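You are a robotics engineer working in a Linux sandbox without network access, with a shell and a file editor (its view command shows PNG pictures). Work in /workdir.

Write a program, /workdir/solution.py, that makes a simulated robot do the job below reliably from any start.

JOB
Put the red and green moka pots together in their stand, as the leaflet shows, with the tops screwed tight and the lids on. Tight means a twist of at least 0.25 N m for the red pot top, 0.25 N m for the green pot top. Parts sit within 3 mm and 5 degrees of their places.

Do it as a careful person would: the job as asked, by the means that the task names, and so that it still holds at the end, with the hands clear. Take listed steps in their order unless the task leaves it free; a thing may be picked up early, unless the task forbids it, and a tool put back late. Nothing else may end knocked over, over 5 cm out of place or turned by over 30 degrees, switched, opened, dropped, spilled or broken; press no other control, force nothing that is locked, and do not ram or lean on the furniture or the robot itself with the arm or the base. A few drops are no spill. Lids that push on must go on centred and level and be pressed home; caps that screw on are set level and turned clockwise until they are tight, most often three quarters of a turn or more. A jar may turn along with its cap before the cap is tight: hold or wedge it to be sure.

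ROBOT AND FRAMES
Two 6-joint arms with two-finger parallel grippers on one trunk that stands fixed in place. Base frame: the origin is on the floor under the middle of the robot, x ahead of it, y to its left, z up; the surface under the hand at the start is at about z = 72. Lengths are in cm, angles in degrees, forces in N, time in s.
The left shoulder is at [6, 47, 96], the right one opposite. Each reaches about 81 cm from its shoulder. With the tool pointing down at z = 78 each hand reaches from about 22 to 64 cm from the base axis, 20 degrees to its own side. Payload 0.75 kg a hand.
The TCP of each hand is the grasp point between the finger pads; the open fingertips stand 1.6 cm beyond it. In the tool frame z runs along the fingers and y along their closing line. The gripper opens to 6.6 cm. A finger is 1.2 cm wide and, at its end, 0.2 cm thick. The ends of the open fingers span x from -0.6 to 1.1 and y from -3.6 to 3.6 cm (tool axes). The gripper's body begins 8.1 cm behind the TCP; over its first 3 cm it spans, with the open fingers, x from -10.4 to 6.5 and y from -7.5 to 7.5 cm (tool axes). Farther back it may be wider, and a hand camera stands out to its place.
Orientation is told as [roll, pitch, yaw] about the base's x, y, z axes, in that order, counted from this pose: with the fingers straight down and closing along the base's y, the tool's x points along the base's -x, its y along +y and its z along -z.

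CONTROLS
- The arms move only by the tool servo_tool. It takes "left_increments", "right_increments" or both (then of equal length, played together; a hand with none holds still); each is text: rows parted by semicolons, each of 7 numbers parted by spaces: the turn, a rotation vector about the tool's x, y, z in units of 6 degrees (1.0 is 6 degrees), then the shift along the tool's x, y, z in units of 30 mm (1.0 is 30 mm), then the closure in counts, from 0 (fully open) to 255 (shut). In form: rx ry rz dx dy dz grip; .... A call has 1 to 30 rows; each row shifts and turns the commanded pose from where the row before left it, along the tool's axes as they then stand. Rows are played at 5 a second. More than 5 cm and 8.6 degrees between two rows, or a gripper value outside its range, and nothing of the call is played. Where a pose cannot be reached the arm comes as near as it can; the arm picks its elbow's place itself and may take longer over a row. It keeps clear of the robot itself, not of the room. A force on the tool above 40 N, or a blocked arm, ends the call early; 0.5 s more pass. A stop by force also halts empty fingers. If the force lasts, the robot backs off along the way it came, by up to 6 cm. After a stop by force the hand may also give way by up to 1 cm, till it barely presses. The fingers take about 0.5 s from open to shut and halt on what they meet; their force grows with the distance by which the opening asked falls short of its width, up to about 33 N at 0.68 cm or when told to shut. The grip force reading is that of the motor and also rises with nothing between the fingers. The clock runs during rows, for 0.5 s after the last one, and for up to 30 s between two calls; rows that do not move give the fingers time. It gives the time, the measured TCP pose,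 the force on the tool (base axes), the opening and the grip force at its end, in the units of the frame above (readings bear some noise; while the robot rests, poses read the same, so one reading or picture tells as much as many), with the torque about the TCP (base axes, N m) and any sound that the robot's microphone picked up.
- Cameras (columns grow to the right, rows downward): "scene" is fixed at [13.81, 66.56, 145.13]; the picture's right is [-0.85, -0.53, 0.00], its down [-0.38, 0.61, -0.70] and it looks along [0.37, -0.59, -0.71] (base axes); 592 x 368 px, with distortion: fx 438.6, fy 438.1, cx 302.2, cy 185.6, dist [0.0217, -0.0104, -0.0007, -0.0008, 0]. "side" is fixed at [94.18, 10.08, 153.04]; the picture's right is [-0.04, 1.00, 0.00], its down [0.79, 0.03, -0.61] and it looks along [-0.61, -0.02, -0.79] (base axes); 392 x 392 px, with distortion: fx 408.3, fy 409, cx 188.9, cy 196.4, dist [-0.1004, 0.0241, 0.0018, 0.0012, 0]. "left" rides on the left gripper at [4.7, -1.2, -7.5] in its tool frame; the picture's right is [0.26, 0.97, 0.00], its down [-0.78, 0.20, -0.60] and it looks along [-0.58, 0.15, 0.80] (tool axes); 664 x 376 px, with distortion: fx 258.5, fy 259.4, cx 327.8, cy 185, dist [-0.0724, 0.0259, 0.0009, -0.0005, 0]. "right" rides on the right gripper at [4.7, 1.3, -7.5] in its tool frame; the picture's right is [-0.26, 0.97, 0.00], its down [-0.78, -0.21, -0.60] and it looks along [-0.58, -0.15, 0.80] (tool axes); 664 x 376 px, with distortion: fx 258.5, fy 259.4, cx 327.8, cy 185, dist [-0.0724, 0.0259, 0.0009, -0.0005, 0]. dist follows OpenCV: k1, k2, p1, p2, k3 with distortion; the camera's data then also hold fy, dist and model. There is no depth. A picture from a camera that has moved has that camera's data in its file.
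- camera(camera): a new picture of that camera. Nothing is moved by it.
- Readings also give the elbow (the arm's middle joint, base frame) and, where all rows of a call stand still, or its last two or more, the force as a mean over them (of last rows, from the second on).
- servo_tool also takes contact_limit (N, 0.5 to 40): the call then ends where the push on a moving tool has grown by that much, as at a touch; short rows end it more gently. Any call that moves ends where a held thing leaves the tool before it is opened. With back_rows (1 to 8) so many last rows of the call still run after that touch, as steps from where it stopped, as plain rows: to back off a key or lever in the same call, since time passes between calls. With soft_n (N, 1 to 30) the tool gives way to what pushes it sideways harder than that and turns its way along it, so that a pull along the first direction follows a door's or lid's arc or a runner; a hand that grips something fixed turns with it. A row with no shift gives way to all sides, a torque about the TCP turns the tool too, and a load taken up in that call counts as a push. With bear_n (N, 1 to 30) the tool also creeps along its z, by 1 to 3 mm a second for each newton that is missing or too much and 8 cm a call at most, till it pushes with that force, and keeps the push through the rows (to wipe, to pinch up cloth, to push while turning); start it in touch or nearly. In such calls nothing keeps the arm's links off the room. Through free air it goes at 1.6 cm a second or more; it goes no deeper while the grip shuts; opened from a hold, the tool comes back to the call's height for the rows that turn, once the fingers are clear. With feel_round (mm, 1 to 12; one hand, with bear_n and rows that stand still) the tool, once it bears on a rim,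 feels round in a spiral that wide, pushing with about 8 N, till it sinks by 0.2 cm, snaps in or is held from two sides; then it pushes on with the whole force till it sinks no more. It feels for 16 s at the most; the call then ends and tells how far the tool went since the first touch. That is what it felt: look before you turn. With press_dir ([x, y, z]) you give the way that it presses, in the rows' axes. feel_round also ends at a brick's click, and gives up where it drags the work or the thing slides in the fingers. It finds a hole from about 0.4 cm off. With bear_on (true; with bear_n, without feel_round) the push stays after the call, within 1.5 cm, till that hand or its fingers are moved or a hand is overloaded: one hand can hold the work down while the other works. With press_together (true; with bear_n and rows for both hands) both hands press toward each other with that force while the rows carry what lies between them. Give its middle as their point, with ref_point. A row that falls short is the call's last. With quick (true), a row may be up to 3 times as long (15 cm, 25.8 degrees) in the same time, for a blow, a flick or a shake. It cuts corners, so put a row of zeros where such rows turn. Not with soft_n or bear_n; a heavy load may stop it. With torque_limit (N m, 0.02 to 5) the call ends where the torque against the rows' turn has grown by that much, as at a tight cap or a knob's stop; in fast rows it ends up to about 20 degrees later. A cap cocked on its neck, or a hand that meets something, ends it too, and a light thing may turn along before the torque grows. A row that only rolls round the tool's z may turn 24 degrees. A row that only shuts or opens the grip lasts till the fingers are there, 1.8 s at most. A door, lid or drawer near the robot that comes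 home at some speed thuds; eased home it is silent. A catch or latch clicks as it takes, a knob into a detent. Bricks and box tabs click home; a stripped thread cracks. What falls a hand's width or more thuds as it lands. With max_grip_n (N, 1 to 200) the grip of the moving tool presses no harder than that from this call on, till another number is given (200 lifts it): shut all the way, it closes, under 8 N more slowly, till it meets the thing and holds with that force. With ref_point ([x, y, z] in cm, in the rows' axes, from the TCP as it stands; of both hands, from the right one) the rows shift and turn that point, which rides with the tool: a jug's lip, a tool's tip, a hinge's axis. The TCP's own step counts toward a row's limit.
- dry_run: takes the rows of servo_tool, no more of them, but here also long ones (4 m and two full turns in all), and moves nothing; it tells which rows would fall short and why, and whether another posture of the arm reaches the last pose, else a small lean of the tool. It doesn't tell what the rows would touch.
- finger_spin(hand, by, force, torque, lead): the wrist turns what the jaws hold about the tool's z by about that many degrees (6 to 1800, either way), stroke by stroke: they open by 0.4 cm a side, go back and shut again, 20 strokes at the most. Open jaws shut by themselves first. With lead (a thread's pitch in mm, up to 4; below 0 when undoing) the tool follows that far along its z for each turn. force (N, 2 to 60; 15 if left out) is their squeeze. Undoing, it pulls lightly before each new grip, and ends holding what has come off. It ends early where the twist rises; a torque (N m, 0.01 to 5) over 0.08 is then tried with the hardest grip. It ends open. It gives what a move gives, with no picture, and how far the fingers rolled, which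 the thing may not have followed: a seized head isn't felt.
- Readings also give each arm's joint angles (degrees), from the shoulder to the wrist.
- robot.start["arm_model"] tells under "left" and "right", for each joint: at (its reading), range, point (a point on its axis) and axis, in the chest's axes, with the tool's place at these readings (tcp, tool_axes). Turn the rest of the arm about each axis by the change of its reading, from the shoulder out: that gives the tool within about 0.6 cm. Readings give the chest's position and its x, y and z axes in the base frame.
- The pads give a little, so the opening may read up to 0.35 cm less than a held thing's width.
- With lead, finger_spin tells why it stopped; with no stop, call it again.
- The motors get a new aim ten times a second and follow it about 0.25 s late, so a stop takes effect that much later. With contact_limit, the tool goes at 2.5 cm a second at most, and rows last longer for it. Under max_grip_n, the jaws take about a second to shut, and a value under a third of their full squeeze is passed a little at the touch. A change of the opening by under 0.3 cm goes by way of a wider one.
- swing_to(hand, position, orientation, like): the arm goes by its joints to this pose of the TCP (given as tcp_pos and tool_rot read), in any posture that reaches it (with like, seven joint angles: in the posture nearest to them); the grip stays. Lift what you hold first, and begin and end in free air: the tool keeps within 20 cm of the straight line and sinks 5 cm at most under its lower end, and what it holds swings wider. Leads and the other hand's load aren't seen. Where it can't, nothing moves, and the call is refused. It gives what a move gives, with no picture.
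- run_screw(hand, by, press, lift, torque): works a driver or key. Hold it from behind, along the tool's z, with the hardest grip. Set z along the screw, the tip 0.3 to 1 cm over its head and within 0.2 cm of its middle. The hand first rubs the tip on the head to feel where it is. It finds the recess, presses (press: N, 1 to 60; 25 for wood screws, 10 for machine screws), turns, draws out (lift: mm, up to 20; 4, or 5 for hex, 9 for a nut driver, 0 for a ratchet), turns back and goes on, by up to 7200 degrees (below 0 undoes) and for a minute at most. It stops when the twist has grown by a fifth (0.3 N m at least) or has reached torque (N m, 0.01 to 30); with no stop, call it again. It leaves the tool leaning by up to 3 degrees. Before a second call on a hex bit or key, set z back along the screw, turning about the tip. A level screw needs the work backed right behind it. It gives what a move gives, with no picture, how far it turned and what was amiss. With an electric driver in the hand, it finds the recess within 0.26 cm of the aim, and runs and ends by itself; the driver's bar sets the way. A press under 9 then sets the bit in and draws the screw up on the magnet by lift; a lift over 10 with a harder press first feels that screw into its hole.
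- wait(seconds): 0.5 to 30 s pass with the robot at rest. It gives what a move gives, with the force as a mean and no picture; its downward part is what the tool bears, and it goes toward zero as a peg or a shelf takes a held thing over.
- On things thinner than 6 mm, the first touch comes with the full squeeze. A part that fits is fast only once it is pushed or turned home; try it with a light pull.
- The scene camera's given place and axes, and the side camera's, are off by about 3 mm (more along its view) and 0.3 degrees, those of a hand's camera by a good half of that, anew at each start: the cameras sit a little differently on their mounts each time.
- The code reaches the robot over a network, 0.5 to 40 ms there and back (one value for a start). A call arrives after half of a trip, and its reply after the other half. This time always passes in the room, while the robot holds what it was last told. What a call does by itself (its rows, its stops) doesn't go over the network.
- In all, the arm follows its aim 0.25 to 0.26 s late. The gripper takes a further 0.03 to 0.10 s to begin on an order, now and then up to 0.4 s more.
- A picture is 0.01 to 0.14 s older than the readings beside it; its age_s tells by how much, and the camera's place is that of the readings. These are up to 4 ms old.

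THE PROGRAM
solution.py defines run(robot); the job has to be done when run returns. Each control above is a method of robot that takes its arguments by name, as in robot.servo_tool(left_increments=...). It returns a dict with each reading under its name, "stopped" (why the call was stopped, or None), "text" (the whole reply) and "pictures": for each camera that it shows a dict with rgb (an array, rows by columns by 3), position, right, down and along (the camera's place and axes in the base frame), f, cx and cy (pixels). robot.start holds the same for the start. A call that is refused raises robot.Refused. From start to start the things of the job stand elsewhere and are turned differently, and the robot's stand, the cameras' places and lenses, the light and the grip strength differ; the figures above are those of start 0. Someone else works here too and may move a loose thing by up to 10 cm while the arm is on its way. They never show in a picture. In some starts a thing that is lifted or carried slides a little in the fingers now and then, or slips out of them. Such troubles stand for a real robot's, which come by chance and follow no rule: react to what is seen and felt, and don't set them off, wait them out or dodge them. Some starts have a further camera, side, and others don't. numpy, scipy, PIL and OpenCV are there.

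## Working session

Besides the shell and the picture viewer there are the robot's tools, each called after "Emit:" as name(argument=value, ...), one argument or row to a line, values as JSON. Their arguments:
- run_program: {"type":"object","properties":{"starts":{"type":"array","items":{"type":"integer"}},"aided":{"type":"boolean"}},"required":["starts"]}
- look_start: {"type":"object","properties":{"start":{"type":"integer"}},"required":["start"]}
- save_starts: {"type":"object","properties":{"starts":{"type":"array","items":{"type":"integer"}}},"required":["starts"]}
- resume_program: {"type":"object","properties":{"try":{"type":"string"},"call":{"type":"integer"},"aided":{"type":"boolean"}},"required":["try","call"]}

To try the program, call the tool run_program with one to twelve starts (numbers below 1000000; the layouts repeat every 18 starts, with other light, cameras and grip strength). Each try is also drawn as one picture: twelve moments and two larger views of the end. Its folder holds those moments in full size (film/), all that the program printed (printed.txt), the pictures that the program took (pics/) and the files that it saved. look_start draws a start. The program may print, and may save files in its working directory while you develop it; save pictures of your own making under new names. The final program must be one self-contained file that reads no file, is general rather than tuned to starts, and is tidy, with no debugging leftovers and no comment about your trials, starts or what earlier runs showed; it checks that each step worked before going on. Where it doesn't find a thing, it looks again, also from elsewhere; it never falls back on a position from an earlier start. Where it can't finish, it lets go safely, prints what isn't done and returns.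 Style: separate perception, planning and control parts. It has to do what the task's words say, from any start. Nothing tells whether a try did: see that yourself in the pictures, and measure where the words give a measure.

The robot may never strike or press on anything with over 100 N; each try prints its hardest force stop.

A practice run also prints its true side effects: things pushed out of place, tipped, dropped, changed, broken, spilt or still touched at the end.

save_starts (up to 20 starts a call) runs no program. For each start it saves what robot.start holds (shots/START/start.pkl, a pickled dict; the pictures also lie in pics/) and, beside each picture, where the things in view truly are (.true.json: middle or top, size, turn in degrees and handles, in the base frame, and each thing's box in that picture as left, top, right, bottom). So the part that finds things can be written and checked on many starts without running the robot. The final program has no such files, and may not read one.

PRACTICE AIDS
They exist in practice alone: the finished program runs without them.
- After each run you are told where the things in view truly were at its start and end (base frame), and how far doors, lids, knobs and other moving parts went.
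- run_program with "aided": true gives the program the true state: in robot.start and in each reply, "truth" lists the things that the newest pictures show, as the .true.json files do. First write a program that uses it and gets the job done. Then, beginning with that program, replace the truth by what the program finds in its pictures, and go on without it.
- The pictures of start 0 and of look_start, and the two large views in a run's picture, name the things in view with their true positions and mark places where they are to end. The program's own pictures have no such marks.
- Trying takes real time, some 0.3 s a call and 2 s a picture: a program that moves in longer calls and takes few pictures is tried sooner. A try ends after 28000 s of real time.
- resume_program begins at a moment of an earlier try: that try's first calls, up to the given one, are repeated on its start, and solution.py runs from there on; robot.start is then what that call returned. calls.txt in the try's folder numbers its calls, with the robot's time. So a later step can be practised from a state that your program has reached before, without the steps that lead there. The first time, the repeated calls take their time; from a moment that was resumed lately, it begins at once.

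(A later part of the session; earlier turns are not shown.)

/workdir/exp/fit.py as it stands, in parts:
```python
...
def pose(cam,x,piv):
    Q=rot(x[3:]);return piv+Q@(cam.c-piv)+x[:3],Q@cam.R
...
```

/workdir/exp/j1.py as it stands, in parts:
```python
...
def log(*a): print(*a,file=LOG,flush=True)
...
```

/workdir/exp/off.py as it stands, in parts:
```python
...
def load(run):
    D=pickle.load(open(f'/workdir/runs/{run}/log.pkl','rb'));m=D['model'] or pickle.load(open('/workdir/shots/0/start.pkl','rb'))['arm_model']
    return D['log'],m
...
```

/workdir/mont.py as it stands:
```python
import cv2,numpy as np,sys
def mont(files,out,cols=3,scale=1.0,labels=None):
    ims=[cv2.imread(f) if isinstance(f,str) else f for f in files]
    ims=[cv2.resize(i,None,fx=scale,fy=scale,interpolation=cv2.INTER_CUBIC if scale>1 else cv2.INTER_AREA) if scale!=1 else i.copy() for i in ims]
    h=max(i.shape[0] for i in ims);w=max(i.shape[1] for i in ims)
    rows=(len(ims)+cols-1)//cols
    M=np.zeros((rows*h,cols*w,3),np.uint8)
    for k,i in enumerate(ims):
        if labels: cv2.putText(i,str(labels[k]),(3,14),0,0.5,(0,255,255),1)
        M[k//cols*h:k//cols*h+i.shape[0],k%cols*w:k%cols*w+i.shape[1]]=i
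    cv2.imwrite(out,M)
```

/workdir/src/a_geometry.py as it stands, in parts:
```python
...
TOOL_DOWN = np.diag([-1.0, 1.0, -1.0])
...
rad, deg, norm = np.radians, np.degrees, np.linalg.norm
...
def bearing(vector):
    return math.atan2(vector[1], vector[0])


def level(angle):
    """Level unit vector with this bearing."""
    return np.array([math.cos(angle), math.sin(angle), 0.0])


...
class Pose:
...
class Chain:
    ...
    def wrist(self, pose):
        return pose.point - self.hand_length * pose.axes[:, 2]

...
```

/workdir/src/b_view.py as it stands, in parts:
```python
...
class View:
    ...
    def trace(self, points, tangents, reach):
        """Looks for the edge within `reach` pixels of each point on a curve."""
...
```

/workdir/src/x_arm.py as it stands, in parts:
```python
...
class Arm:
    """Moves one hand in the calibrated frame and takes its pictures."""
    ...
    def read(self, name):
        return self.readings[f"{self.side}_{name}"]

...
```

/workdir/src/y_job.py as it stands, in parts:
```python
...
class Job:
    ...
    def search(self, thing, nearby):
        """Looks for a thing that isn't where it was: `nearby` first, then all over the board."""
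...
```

View /workdir/runs/030_start92/film.png

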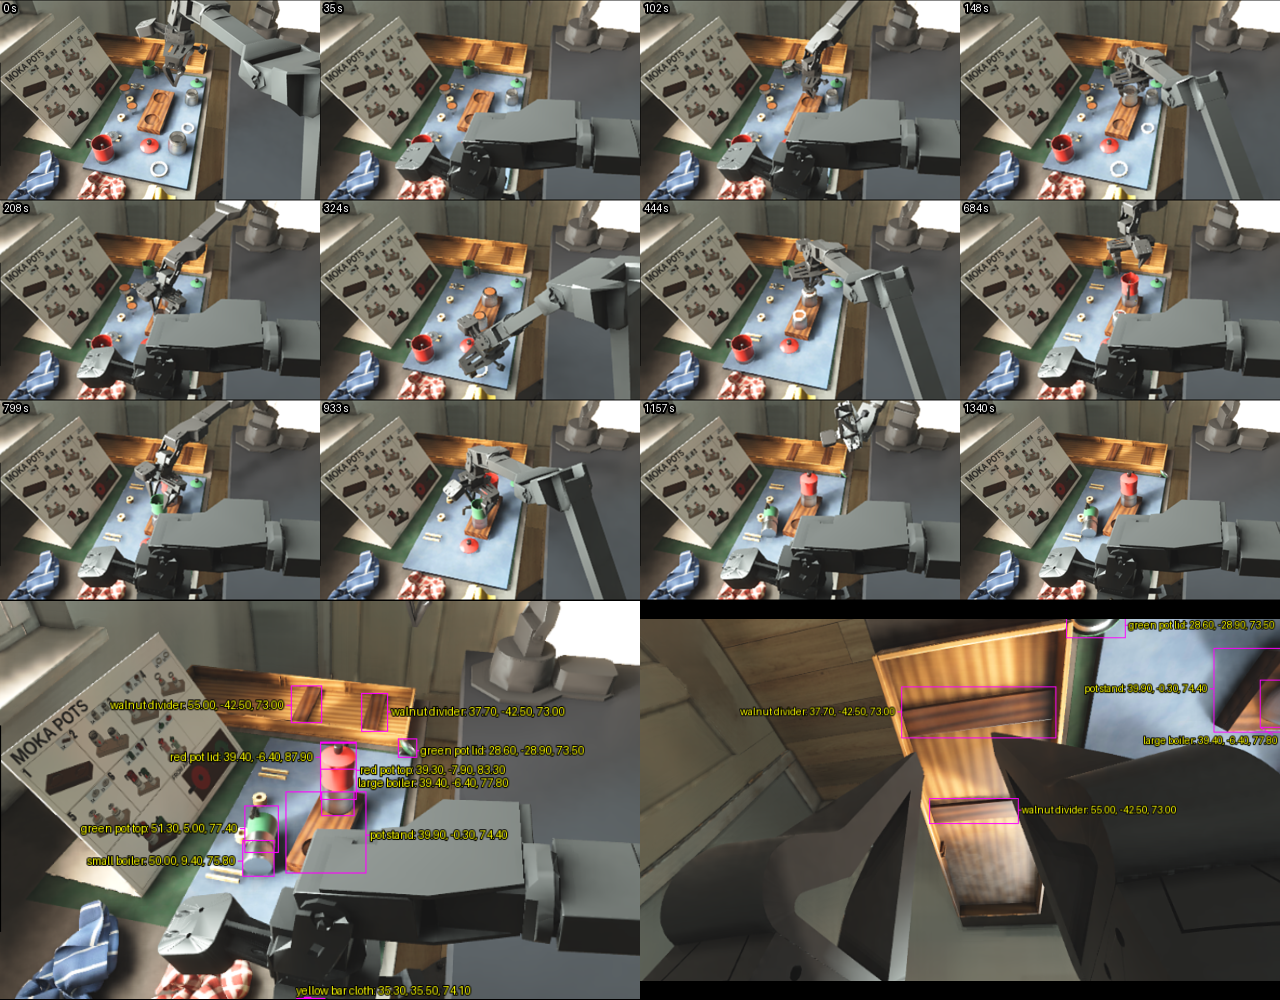

